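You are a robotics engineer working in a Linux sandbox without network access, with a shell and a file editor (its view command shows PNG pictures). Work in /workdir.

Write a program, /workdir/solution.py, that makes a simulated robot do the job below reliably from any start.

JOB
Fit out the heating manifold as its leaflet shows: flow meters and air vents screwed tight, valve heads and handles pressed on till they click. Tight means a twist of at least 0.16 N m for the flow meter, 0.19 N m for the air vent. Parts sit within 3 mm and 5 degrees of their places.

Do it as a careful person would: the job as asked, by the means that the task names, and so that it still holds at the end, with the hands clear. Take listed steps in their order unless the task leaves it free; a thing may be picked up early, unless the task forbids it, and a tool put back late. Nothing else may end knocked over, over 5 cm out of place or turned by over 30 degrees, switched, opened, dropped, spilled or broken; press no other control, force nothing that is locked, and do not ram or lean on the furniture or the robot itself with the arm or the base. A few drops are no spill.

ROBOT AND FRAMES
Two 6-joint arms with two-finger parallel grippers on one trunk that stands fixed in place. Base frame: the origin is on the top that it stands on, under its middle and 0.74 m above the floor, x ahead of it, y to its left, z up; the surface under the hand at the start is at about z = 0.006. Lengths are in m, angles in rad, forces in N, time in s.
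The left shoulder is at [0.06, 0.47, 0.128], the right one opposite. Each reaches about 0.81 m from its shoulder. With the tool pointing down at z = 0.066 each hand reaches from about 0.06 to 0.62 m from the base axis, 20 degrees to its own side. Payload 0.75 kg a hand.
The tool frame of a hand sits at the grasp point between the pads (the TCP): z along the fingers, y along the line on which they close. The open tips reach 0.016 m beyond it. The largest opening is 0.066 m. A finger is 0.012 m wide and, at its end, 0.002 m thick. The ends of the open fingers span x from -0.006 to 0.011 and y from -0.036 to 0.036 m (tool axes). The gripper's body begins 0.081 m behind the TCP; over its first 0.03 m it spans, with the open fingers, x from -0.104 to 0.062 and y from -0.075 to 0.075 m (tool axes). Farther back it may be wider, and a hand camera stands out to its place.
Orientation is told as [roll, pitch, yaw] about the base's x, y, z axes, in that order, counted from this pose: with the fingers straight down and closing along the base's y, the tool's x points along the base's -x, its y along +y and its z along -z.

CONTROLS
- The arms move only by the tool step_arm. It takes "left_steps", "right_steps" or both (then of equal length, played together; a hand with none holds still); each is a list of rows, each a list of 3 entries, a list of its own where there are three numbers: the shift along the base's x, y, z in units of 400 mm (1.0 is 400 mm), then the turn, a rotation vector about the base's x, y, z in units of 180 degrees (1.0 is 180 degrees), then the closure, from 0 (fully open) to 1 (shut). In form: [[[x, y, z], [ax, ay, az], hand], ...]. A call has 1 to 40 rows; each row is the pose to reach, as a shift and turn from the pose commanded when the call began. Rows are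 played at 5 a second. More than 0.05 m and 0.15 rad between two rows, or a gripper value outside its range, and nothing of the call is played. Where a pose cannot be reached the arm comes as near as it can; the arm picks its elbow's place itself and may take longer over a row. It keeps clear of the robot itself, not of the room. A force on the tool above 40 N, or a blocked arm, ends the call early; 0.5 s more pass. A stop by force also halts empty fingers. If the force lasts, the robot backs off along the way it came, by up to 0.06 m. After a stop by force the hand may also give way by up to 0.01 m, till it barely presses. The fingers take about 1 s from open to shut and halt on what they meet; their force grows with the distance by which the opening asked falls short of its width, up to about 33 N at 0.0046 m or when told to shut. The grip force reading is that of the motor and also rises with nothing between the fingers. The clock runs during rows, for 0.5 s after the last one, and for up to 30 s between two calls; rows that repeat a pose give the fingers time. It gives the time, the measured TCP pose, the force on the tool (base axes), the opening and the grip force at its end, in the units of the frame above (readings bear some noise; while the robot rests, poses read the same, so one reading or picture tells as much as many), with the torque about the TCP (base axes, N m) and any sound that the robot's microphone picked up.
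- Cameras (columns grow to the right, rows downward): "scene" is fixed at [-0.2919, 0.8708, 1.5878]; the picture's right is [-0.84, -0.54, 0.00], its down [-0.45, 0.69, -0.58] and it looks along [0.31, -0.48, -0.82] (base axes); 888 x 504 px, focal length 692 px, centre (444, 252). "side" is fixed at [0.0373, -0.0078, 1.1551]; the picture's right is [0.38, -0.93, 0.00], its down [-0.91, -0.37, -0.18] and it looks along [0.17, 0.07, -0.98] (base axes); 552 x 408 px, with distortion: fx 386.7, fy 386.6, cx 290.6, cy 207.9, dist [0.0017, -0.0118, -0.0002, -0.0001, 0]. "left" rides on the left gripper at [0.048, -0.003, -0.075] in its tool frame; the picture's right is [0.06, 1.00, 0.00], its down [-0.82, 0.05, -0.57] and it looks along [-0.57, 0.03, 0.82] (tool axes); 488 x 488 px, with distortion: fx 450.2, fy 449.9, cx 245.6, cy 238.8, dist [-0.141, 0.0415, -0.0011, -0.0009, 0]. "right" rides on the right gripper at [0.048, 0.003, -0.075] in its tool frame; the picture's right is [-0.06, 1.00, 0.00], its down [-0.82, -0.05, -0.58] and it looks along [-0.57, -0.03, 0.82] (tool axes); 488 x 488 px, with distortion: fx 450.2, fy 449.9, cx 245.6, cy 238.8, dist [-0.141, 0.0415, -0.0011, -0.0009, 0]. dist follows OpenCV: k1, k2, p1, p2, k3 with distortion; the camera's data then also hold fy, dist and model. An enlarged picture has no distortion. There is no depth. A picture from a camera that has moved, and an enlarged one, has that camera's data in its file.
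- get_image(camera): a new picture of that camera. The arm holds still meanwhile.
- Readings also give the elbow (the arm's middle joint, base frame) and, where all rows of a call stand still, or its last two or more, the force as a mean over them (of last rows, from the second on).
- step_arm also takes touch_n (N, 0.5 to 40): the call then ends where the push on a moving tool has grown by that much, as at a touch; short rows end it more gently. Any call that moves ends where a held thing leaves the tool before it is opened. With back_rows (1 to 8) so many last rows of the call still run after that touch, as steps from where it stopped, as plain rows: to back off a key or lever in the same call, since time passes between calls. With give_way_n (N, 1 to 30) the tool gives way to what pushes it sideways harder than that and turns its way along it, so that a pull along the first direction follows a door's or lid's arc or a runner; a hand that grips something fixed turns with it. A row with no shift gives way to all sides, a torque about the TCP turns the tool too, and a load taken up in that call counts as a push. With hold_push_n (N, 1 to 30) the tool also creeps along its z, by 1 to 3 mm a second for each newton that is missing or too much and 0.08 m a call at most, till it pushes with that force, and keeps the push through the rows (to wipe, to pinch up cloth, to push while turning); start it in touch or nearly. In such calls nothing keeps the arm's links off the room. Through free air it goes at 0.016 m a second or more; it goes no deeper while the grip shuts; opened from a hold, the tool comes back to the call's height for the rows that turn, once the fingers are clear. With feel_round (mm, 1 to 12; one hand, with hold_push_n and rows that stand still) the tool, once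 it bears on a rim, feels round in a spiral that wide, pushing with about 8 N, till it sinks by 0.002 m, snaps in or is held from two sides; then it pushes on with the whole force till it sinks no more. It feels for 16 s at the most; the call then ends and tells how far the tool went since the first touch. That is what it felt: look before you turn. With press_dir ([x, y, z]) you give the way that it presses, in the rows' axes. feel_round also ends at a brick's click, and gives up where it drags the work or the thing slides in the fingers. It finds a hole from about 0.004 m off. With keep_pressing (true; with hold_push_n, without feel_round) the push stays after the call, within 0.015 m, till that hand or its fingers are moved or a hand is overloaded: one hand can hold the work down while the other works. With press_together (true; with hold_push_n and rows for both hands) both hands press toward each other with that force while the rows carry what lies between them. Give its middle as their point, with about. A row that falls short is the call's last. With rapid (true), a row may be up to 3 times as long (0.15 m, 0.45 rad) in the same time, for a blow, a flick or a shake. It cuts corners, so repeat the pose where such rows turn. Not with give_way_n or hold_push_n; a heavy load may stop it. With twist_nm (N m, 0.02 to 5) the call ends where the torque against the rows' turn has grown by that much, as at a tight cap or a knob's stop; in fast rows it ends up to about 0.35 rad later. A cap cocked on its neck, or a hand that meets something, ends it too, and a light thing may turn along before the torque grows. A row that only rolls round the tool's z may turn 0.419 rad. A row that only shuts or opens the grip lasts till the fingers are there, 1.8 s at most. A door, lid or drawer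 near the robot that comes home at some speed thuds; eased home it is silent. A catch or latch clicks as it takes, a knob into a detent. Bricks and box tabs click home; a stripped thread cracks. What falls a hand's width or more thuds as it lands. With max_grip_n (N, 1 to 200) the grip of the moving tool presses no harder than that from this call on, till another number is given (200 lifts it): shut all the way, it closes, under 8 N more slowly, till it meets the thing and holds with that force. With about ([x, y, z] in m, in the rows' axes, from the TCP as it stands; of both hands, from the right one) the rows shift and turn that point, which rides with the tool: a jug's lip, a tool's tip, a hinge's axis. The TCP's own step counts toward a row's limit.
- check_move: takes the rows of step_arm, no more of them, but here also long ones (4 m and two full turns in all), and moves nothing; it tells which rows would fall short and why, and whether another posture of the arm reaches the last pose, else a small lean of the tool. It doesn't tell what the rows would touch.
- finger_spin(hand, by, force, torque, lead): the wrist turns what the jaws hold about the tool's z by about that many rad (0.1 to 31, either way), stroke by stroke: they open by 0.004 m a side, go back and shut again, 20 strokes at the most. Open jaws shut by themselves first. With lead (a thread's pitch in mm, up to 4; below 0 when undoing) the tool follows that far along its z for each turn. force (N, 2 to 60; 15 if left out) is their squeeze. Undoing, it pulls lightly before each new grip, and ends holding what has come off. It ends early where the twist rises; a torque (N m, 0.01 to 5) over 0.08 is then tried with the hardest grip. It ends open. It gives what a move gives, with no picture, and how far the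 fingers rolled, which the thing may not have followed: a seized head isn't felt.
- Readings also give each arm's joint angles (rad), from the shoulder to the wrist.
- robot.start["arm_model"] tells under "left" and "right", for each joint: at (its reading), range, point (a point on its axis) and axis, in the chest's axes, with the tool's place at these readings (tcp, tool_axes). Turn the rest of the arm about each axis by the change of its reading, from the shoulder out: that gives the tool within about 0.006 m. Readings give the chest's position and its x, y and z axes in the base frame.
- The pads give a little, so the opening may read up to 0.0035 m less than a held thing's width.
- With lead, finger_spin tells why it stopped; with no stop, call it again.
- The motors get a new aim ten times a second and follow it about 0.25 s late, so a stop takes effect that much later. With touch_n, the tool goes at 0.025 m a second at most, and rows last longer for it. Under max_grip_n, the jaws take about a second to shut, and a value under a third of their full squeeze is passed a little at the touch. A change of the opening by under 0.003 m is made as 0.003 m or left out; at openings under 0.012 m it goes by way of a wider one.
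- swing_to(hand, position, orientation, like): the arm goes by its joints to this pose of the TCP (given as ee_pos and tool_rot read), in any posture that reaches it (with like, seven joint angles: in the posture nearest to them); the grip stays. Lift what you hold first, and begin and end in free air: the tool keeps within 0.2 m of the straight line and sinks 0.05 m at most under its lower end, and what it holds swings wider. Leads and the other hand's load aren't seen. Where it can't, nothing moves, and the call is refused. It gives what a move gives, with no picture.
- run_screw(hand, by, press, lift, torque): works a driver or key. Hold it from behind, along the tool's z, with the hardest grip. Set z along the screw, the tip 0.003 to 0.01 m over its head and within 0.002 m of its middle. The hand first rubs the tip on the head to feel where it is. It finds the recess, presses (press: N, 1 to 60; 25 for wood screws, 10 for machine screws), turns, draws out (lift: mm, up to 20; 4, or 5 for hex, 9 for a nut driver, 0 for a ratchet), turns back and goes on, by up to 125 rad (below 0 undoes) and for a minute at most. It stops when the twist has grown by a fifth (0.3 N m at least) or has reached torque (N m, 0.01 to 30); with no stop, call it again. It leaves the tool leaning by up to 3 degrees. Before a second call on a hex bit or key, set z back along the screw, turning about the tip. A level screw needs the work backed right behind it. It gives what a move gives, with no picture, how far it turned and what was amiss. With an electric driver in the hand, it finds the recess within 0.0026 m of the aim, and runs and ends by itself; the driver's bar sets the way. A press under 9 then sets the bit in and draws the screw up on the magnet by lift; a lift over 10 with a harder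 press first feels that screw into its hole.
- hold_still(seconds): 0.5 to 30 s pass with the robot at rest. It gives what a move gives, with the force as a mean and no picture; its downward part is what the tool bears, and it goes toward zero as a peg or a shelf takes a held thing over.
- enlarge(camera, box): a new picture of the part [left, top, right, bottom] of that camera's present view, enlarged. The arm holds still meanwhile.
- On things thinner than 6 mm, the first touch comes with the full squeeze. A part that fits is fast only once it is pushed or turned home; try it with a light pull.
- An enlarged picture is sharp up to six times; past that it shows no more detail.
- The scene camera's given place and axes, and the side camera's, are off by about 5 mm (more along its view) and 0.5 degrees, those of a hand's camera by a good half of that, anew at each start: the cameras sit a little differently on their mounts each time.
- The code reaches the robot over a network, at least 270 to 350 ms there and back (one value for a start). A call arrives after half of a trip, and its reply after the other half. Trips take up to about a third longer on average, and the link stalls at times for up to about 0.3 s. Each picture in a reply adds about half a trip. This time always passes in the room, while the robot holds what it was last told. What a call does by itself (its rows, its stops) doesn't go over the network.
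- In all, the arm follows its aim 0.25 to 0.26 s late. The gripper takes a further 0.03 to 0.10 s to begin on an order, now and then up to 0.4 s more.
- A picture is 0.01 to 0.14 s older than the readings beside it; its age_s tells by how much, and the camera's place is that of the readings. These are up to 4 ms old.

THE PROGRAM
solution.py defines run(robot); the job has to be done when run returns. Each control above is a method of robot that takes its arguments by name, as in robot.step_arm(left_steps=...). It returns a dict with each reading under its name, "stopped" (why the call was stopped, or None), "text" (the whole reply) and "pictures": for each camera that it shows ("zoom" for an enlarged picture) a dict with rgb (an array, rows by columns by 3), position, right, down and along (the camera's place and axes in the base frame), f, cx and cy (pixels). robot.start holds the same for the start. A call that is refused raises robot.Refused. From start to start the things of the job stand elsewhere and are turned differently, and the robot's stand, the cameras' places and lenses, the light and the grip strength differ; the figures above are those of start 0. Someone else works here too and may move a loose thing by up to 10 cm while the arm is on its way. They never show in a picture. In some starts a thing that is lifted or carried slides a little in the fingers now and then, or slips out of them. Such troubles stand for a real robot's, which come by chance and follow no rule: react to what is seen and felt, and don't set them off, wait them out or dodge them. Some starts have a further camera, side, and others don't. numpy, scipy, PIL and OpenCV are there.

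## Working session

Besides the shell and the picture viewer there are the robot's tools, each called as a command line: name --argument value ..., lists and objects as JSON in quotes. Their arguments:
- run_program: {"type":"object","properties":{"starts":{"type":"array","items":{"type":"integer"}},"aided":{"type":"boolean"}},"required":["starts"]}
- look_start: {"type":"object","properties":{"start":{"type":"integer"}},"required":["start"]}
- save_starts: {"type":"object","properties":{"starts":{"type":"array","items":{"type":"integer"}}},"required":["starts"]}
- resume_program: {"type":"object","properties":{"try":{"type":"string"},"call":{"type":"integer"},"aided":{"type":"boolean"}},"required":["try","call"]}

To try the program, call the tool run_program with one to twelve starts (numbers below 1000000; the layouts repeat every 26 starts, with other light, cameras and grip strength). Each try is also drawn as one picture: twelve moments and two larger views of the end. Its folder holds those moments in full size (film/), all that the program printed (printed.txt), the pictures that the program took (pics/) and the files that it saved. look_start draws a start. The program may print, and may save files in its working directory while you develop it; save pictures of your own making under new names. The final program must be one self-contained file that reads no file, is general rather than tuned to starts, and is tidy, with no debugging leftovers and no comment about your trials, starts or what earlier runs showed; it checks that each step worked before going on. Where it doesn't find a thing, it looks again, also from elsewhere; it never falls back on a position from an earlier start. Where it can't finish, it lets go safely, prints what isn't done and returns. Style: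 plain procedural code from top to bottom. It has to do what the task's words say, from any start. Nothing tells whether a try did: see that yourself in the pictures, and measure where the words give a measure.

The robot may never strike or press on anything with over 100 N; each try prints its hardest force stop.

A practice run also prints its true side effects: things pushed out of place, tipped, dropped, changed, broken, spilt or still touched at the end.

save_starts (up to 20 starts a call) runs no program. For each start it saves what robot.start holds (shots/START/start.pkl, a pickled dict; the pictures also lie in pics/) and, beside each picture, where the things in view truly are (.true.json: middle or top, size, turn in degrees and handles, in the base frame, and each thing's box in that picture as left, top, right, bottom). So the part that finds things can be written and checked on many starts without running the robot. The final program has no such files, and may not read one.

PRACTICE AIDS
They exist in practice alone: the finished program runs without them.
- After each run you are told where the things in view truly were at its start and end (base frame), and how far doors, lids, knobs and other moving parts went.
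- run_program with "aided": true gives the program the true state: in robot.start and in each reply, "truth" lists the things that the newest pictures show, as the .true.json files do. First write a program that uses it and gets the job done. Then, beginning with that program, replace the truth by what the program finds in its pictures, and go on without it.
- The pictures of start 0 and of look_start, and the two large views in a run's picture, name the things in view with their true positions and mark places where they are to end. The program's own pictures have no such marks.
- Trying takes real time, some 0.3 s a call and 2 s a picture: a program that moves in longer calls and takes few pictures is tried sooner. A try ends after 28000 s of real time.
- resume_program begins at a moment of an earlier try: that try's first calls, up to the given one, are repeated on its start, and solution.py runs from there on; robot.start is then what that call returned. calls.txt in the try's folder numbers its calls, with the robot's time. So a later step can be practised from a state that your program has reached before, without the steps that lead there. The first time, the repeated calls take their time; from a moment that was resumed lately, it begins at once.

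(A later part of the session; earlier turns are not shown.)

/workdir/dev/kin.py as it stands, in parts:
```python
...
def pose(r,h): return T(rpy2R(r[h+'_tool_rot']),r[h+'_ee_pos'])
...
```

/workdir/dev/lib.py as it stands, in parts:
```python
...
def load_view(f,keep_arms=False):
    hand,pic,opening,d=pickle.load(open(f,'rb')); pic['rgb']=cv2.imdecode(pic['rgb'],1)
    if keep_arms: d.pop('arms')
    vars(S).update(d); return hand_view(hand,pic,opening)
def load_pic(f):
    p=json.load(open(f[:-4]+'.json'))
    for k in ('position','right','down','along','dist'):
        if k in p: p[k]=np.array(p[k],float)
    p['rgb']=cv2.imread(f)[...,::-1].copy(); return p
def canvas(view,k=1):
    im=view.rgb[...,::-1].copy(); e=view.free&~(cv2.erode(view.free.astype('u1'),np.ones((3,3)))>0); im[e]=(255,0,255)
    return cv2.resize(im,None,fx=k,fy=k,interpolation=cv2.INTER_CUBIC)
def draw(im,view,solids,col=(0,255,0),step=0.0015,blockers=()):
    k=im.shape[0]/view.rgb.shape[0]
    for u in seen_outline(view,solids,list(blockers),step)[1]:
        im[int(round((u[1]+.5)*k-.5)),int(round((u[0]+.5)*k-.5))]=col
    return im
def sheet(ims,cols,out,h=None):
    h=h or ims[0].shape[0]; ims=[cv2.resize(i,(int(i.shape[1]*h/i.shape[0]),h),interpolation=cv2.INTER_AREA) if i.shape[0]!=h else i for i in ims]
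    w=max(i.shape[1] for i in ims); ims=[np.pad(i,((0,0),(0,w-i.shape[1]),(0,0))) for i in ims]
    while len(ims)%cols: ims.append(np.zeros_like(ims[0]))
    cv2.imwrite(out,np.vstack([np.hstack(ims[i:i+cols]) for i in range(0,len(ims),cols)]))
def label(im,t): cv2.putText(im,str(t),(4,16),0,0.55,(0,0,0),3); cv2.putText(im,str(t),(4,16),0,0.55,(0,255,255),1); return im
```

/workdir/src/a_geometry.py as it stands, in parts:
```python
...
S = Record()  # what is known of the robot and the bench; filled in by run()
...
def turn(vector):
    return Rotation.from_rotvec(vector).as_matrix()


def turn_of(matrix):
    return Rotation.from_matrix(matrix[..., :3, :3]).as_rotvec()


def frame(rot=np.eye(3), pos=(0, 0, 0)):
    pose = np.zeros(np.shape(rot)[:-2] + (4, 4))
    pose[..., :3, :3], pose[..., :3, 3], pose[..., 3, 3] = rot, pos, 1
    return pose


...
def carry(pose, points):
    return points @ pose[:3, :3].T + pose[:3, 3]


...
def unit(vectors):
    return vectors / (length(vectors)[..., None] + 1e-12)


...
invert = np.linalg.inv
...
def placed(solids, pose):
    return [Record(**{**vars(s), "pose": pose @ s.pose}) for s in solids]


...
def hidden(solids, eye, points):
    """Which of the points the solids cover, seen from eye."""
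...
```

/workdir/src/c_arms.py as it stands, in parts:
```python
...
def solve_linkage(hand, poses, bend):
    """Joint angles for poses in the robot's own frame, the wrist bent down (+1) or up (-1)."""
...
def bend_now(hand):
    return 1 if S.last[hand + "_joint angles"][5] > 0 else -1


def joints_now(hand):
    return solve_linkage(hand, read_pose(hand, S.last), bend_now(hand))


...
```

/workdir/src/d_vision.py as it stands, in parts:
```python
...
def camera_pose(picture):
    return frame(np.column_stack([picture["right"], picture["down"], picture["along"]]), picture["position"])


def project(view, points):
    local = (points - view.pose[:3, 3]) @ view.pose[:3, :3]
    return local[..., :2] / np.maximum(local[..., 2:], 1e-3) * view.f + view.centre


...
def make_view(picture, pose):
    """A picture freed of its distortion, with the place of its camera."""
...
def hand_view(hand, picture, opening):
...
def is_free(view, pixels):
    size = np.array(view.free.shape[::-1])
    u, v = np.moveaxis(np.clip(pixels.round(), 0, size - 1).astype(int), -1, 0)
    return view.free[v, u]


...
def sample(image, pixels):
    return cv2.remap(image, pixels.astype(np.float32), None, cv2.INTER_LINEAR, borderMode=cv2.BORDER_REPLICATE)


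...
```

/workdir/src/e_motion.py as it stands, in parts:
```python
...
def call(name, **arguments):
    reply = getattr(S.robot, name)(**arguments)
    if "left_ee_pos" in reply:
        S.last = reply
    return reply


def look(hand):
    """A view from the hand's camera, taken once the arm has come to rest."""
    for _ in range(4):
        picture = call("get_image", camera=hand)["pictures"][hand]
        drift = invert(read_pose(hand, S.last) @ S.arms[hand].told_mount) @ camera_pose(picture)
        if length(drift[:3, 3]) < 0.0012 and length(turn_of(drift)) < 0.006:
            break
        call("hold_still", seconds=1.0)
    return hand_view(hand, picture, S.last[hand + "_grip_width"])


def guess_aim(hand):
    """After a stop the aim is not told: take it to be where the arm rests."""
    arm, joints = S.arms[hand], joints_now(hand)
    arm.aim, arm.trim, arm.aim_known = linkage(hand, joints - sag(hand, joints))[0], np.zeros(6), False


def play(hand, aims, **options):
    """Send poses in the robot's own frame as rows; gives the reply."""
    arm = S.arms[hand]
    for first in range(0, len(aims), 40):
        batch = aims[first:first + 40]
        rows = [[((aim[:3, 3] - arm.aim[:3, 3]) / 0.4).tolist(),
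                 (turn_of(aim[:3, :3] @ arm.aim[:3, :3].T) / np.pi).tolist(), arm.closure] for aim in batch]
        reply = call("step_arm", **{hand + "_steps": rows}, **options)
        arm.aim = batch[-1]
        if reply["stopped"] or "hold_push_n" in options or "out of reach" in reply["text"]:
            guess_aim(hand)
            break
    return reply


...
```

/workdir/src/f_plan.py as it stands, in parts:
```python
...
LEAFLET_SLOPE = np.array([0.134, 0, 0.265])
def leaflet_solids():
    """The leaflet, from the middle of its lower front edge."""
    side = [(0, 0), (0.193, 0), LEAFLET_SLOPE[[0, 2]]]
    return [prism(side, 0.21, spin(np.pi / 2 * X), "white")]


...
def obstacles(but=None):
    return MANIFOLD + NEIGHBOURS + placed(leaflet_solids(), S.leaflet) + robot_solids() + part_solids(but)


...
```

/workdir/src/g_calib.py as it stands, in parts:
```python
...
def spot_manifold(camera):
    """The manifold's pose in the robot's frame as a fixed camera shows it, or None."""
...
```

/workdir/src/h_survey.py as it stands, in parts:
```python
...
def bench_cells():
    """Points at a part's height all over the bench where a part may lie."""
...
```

```bash
cd /workdir; python3 - <<'E'
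import re
s=open('src/e_motion.py').read()
a=s.index('def look(hand):'); b=s.index('def guess_aim')
s=s[:a]+'''def look(hand):
    """A view from the hand's camera, taken once the arm has come to rest."""
    call("hold_still", seconds=0.5)
    return hand_view(hand, call("get_image", camera=hand)["pictures"][hand], S.last[hand + "_grip_width"])


'''+s[b:]
open('src/e_motion.py','w').write(s)
s=open('src/d_vision.py').read()
s=s.replace('''    arm = S.arms[hand]
    joints = solve_linkage(hand, camera_pose(picture) @ invert(arm.told_mount), bend_now(hand))
''','''    arm, joints = S.arms[hand], joints_now(hand)
''')
open('src/d_vision.py','w').write(s)
E
cat > tmp/t2.py <<'E'
exec(open('/workdir/dev/lib.py').read())
r=sys.argv[1]; F=sorted(glob.glob(f'runs/{r}/views/*.pkl'))
ims=[label(canvas(load_view(f)),f[-8:-4]) for f in F[-20:]]
sheet(ims,5,'tmp/a.png',360)
E
python3 tmp/t2.py 019_start30; cat shots/4/pics/000_scene.true.json | head -c 1500
```

```text
{"time_s": 0.0, "things": [{"name": "flow meter", "centre": [0.096, -0.085, 0.013], "size": [0.026, 0.026, 0.078], "yaw": -8.0, "tilt": 90, "foot_top_z": [0.0, 0.026], "box": [361, 215, 385, 241]}, {"name": "flow meter", "centre": [0.297, -0.367, 0.013], "size": [0.026, 0.026, 0.078], "yaw": -92.0, "tilt": 90, "foot_top_z": [0.0, 0.026], "box": [310, 357, 347, 386]}, {"name": "flow meter", "centre": [0.522, -0.31, 0.013], "size": [0.026, 0.026, 0.078], "yaw": -163.0, "tilt": 90, "foot_top_z": [0.0, 0.026], "box": [416, 419, 458, 444]}, {"name": "flow meter", "centre": [0.172, -0.161, 0.013], "size": [0.026, 0.026, 0.078], "yaw": 130.0, "tilt": 90, "foot_top_z": [0.0, 0.026], "box": [362, 251, 376, 284]}, {"name": "air vent", "centre": [0.204, -0.375, 0.016], "size": [0.034, 0.034, 0.066], "yaw": 176.0, "tilt": 88, "foot_top_z":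 [-0.005, 0.037], "box": [277, 328, 311, 353]}, {"name": "air vent", "centre": [0.445, -0.056, 0.02], "size": [0.034, 0.034, 0.066], "yaw": 36.0, "tilt": 68, "foot_top_z": [-0.01, 0.051], "box": [488, 301, 518, 329]}, {"name": "valve head", "centre": [0.397, 0.272, 0.02], "size": [0.04, 0.04, 0.055], "yaw": 116.0, "tilt": 90, "foot_top_z": [0.0, 0.04], "box": [577, 196, 599, 224]}, {"name": "valve head", "centre": [0.39, 0.376, 0.02], "size": [0.04, 0.04, 0.055], "yaw": 177.0, "tilt": 90, "foot_top_z": [0.0, 0.04], "box": [599, 170, 628, 197]}, {"name": "valve head", "centre": [0.191, 0.27, 0.02], "size": [0.04, 0.04, 0.055], "yaw": 45.0, "tilt": 90, "f
```

View /workdir/tmp/a.png

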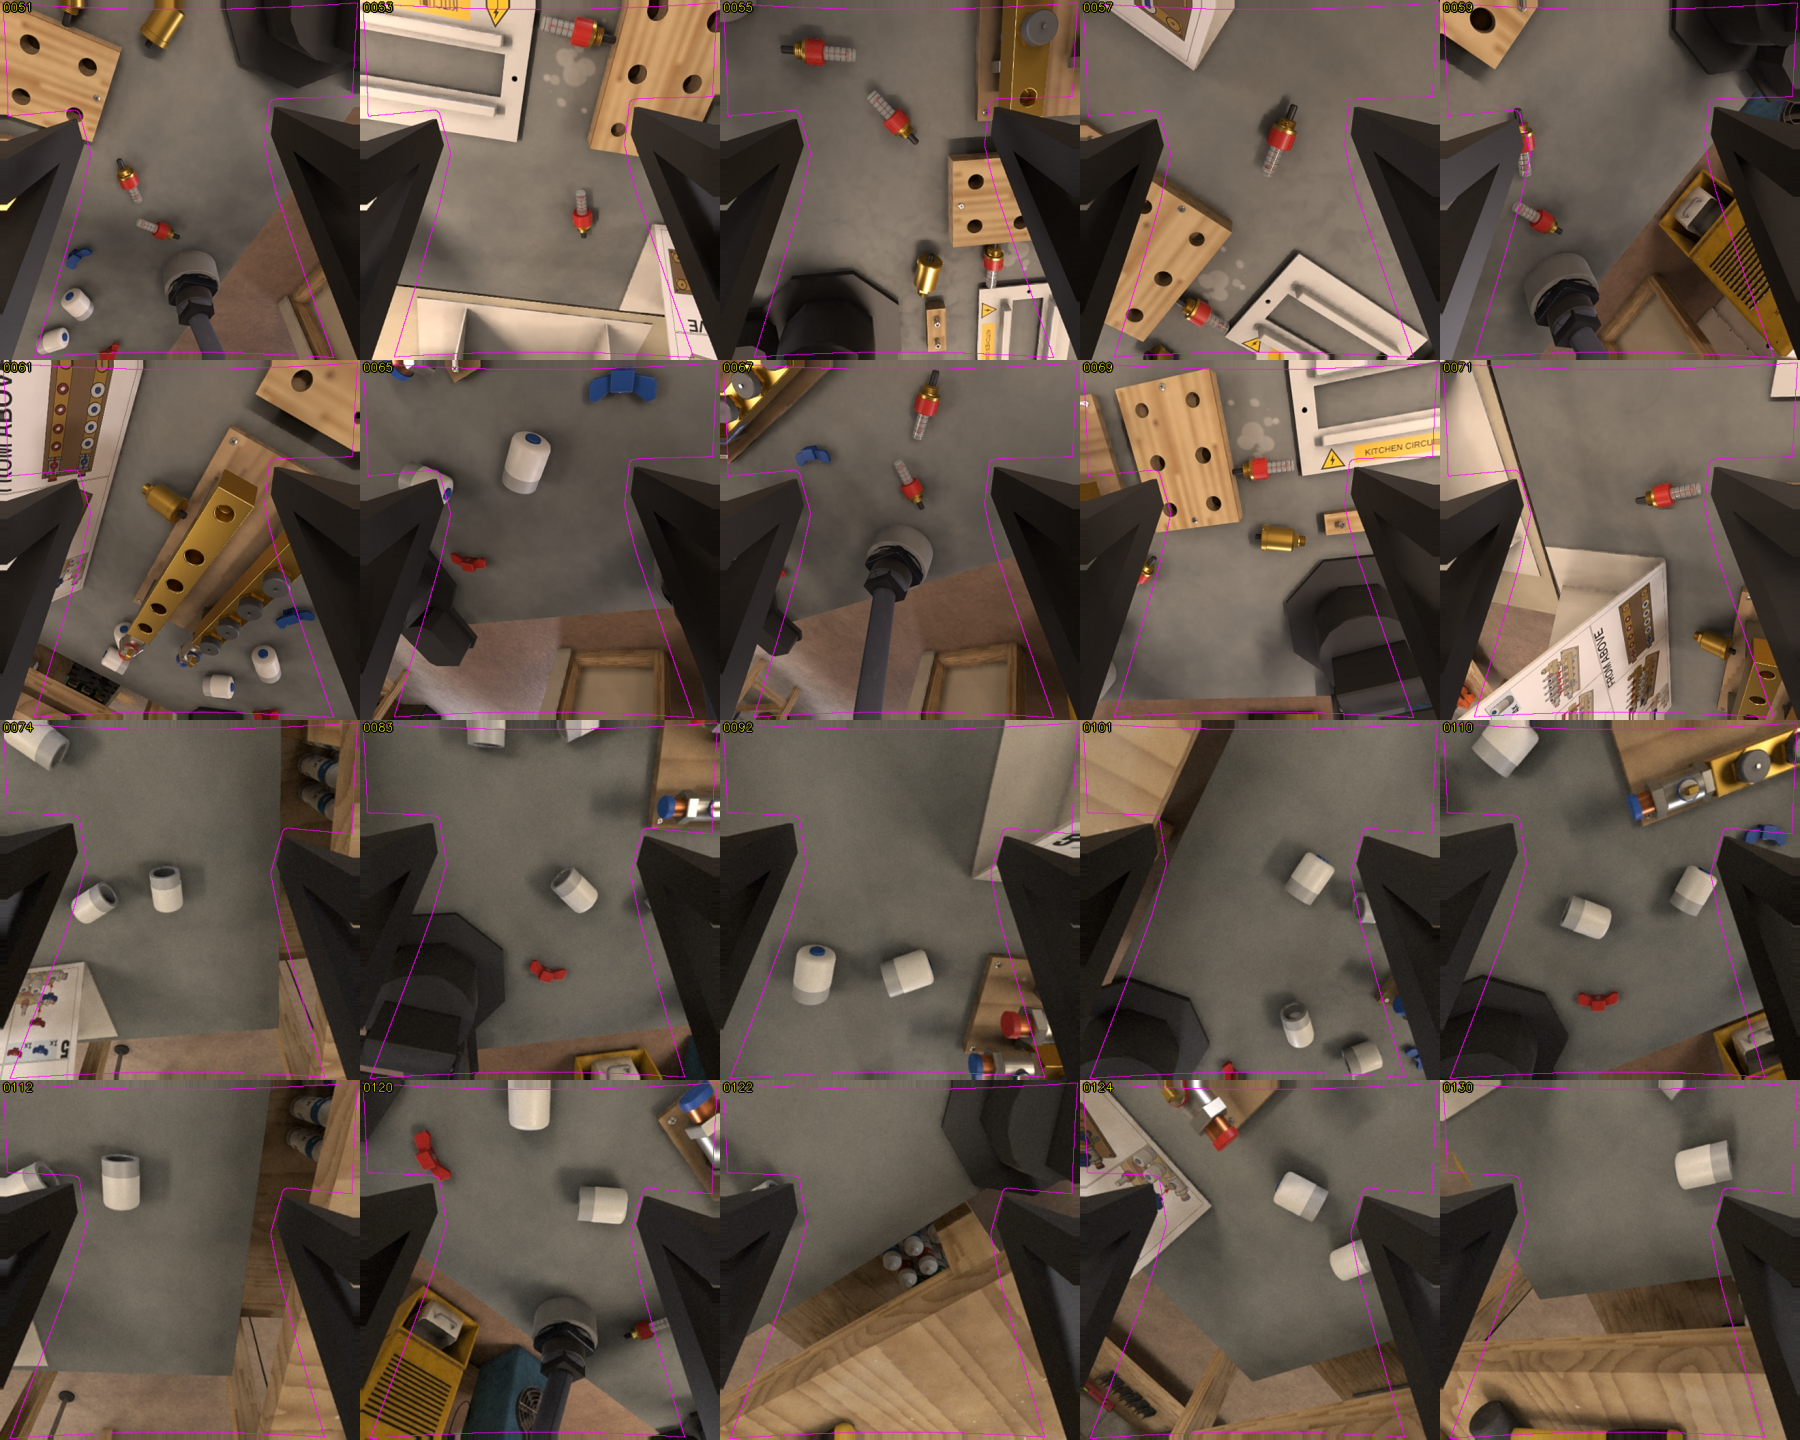

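```bash
cd /workdir; cat > tmp/t3.py <<'E'
exec(open('/workdir/dev/lib.py').read())
def colours(view):
    h,w=view.free.shape
    smooth=cv2.GaussianBlur(view.rgb.astype(np.float32),(0,0),1.0)+6
    cells=bench_cells()*[1,1,0]; px=project(view,cells); ok=is_free(view,px); ok[ok]=~hidden(obstacles(),view.pose[:3,3],cells[ok])
    bench=np.median(sample(smooth,px[ok][None])[0],0)
    r,g,b=np.moveaxis(np.log(smooth/bench),-1,0)
    return bench,r,g,b
ims=[]
for run,idx in (('019_start30',(-15,-12,-9,-7)),('019_start28',(-19,-15,-12,-7)),('019_start34',(-18,-15,-9,-7)),('019_start42',(-19,-15,-9,3))):
  F=sorted(glob.glob(f'runs/{run}/views/*.pkl'))
  for i in idx:
    v=load_view(F[i]); bench,r,g,b=colours(v); print(run,i,bench)
    m=np.zeros(v.rgb.shape,np.uint8)
    m[(r-b>0.75)&(r-g<0.62*(r-b))]=(0,200,255)
    m[(r-g>0.6)&(r-g>0.7*(r-b))]=(0,0,255)
    m[(b-r>0.45)]=(255,0,0)
    m[(g>0.3)&(np.abs(r-b)<0.3)]=(255,255,255)
    m[(g<-0.6)&(np.abs(r-b)<0.3)]=(90,90,90)
    ims+= [canvas(v),m]
sheet(ims,8,'tmp/a.png',250)
E
python3 tmp/t3.py
```

```text
019_start30 -15 [102.979   93.533   83.6176]
019_start30 -12 [134.0958 122.0966 109.2385]
019_start30 -9 [108.3887 102.2012  90.8678]
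019_start30 -7 [107.7316 101.2667  89.8703]
019_start28 -19 [144.6279 143.3977 132.796 ]
019_start28 -15 [145.0824 144.7731 134.2792]
019_start28 -12 [123.5828 122.8985 113.8641]
019_start28 -7 [155.5274 153.8397 145.5921]
019_start34 -18 [110.1947 108.9285  99.8243]
019_start34 -15 [122.6509 121.7055 112.1727]
019_start34 -9 [111.6909 114.6594 108.4761]
019_start34 -7 [114.1764 116.5143 110.3159]
019_start42 -19 [141.3394 134.7657 128.4032]
019_start42 -15 [127.162  119.6084 113.655 ]
019_start42 -9 [135.9334 140.9831 140.2706]
019_start42 3 [131.858  136.2095 135.7053]
```

View /workdir/tmp/a.png

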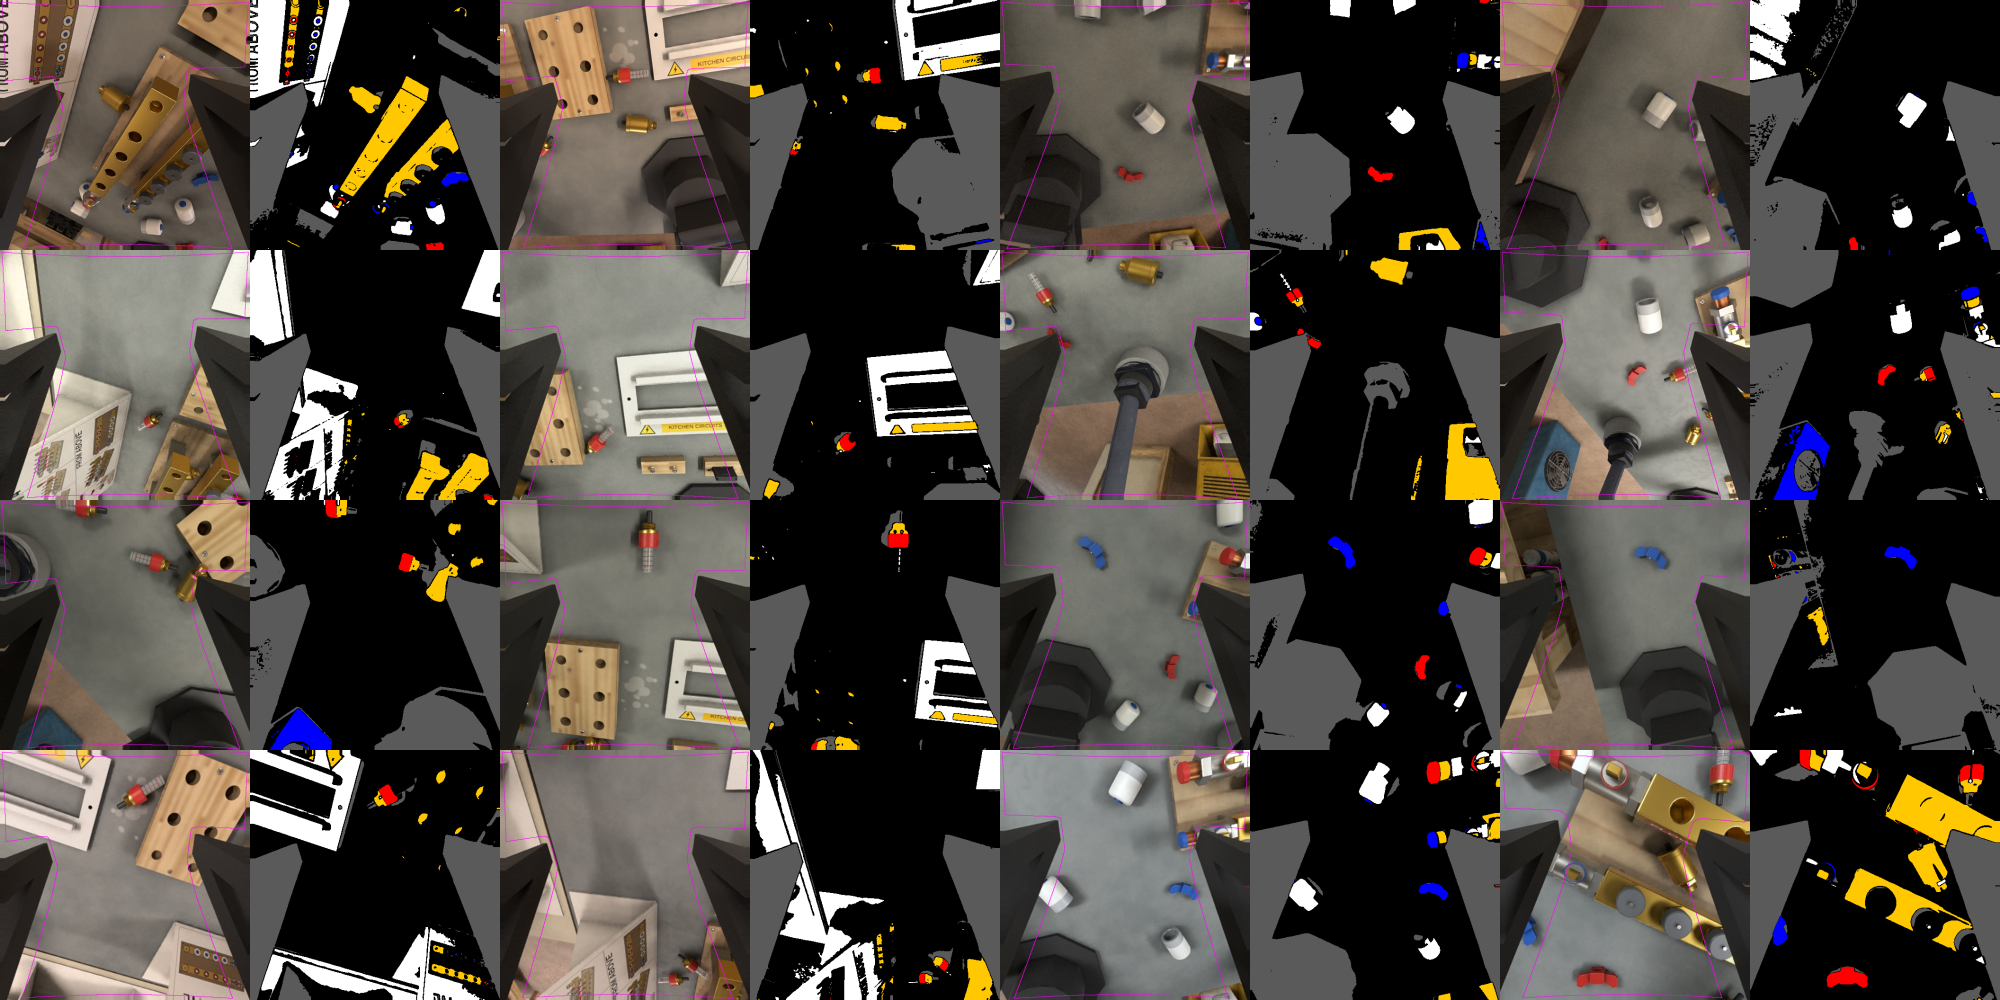

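```bash
cd /workdir; cat > tmp/t4.py <<'E'
exec(open('/workdir/dev/lib.py').read())
def spot_leaflet(view):
    """The leaflet's pose: where its white face stands out most from what lies round it."""
    up, t = unit(LEAFLET_SLOPE), np.linspace(0.04, 0.96, 24)[:, None]
    sides = [(-0.21 * Y + t * 0.42 * Y, up), (LEAFLET_SLOPE - 0.21 * Y + t * 0.42 * Y, -up),
             (-0.21 * Y + t * LEAFLET_SLOPE, Y), (0.21 * Y + t * LEAFLET_SLOPE, -Y)]
    inside, outside = (np.vstack([points + gap * inward for points, inward in sides]) for gap in (0.004, -0.004))
    white = view.tone.min(2)
    places = np.array(list(product(np.arange(0.05, 0.26, 0.002), np.arange(-0.15, 0.2, 0.003), [0])))
    best = []
    for yaw in np.arange(-0.12, 0.121, 0.01):
        a, b = (sample(white, project(view, places[:, None] + points @ turn(yaw * Z).T)) for points in (inside, outside))
        score = np.clip(a - b, -0.1, 0.1).mean(1)
        best.append((score.max(), frame(turn(yaw * Z), places[score.argmax()])))
    return max(best, key=lambda b: b[0])
ims=[]
for k in range(26):
    pic=load_pic(f'shots/{k}/pics/000_scene.png')
    call=lambda *a,**kw:{'pictures':{'scene':pic}}
    M=spot_manifold('scene'); v=make_view(pic,invert(M)@camera_pose(pic)); t0=time.time(); sc,L=spot_leaflet(v)
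    T=json.load(open(f'shots/{k}/pics/000_scene.true.json'))['things']; t=[x for x in T if 'leaflet' in x['name']]; m=[x for x in T if x['name'] in('manifold','heating manifold')]
    ym=min((0,.05,.1,.2),key=lambda y:abs(M[1,3]+.005-y))
    tr=np.array(t[0]['centre'])-[0.345,ym-0.005,0] if t else np.zeros(3)
    print(k,round(sc,3),np.round(L[:2,3]*1000),round(np.degrees(turn_of(L)[2]),1),'err',np.round((carry(L,np.array([0.0965,0,0.133]))-tr)[:2]*1000),t[0]['yaw'] if t else '',round(time.time()-t0,1))
    im=draw(canvas(v),v,placed(leaflet_solids(),L),step=0.01); u=project(v,carry(L,LEAFLET_SLOPE/2)).astype(int); im=np.pad(im,((150,150),(150,150),(0,0)))
    ims.append(label(im[u[1]:u[1]+300,u[0]:u[0]+300].copy(),k))
sheet(ims,7,'tmp/a.png',280)
E
python3 tmp/t4.py
```

```text
0 0.043 [192.   6.] -1.7 err [19. -7.] -90.0 3.2
1 0.048 [190.  36.] -5.2 err [17. 17.] -90.0 3.2
2 0.07 [186.  12.] -0.6 err [282.  11.]  3.1
3 0.035 [162.  66.] 0.6 err [-19. -16.] -89.0 3.2
4 0.054 [186.  27.] 1.7 err [13. 14.] -88.0 3.1
5 0.056 [186. -12.] 1.7 err [20. -5.] -87.0 3.4
6 0.058 [194.   6.] -1.7 err [21. -7.] -90.0 3.3
7 0.055 [208.  24.] 2.9 err [33. 10.] -89.0 3.4
8 0.068 [190.  15.] 0.6 err [17.  6.] -90.0 3.2
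9 0.055 [194.  27.] -1.7 err [17. -7.] -91.0 3.4
10 0.068 [192.   9.] -0.6 err [ 19. 788.] -90.0 3.3
11 0.043 [230. -30.] 0.6 err [ 50. -53.] -90.0 3.3
12 0.043 [204.  45.] -0.0 err [25. 13.] -91.0 3.3
13 0.051 [176.   6.] 0.6 err [ 3. -3.] -90.0 3.3
14 0.057 [196.  -3.] 0.6 err [16.  1.] -90.0 3.3
15 0.025 [66.  0.] -0.0 err [-109.  -36.] -90.0 3.3
16 0.062 [194.  15.] 1.1 err [21.  7.] -90.0 3.4
17 0.044 [190.  39.] 1.1 err [286.  41.]  3.3
18 0.037 [124. 117.] 2.9 err [14. 80.] -87.0 3.3
19 0.045 [182.  27.] -2.9 err [10. -2.] -93.0 3.3
20 0.049 [174.  15.] -2.3 err [-1.  9.] -92.0 3.2
21 0.041 [112.  33.] 0.6 err [ 18. -34.] -89.0 3.3
22 0.048 [176.  39.] -0.6 err [16. 11.] -89.0 3.3
23 0.067 [188.  27.] 0.6 err [284.  28.]  3.3
24 0.052 [200.   0.] -3.4 err [21. -6.] -91.0 3.4
25 0.061 [194. -33.] -0.0 err [291. -33.]  3.2
```

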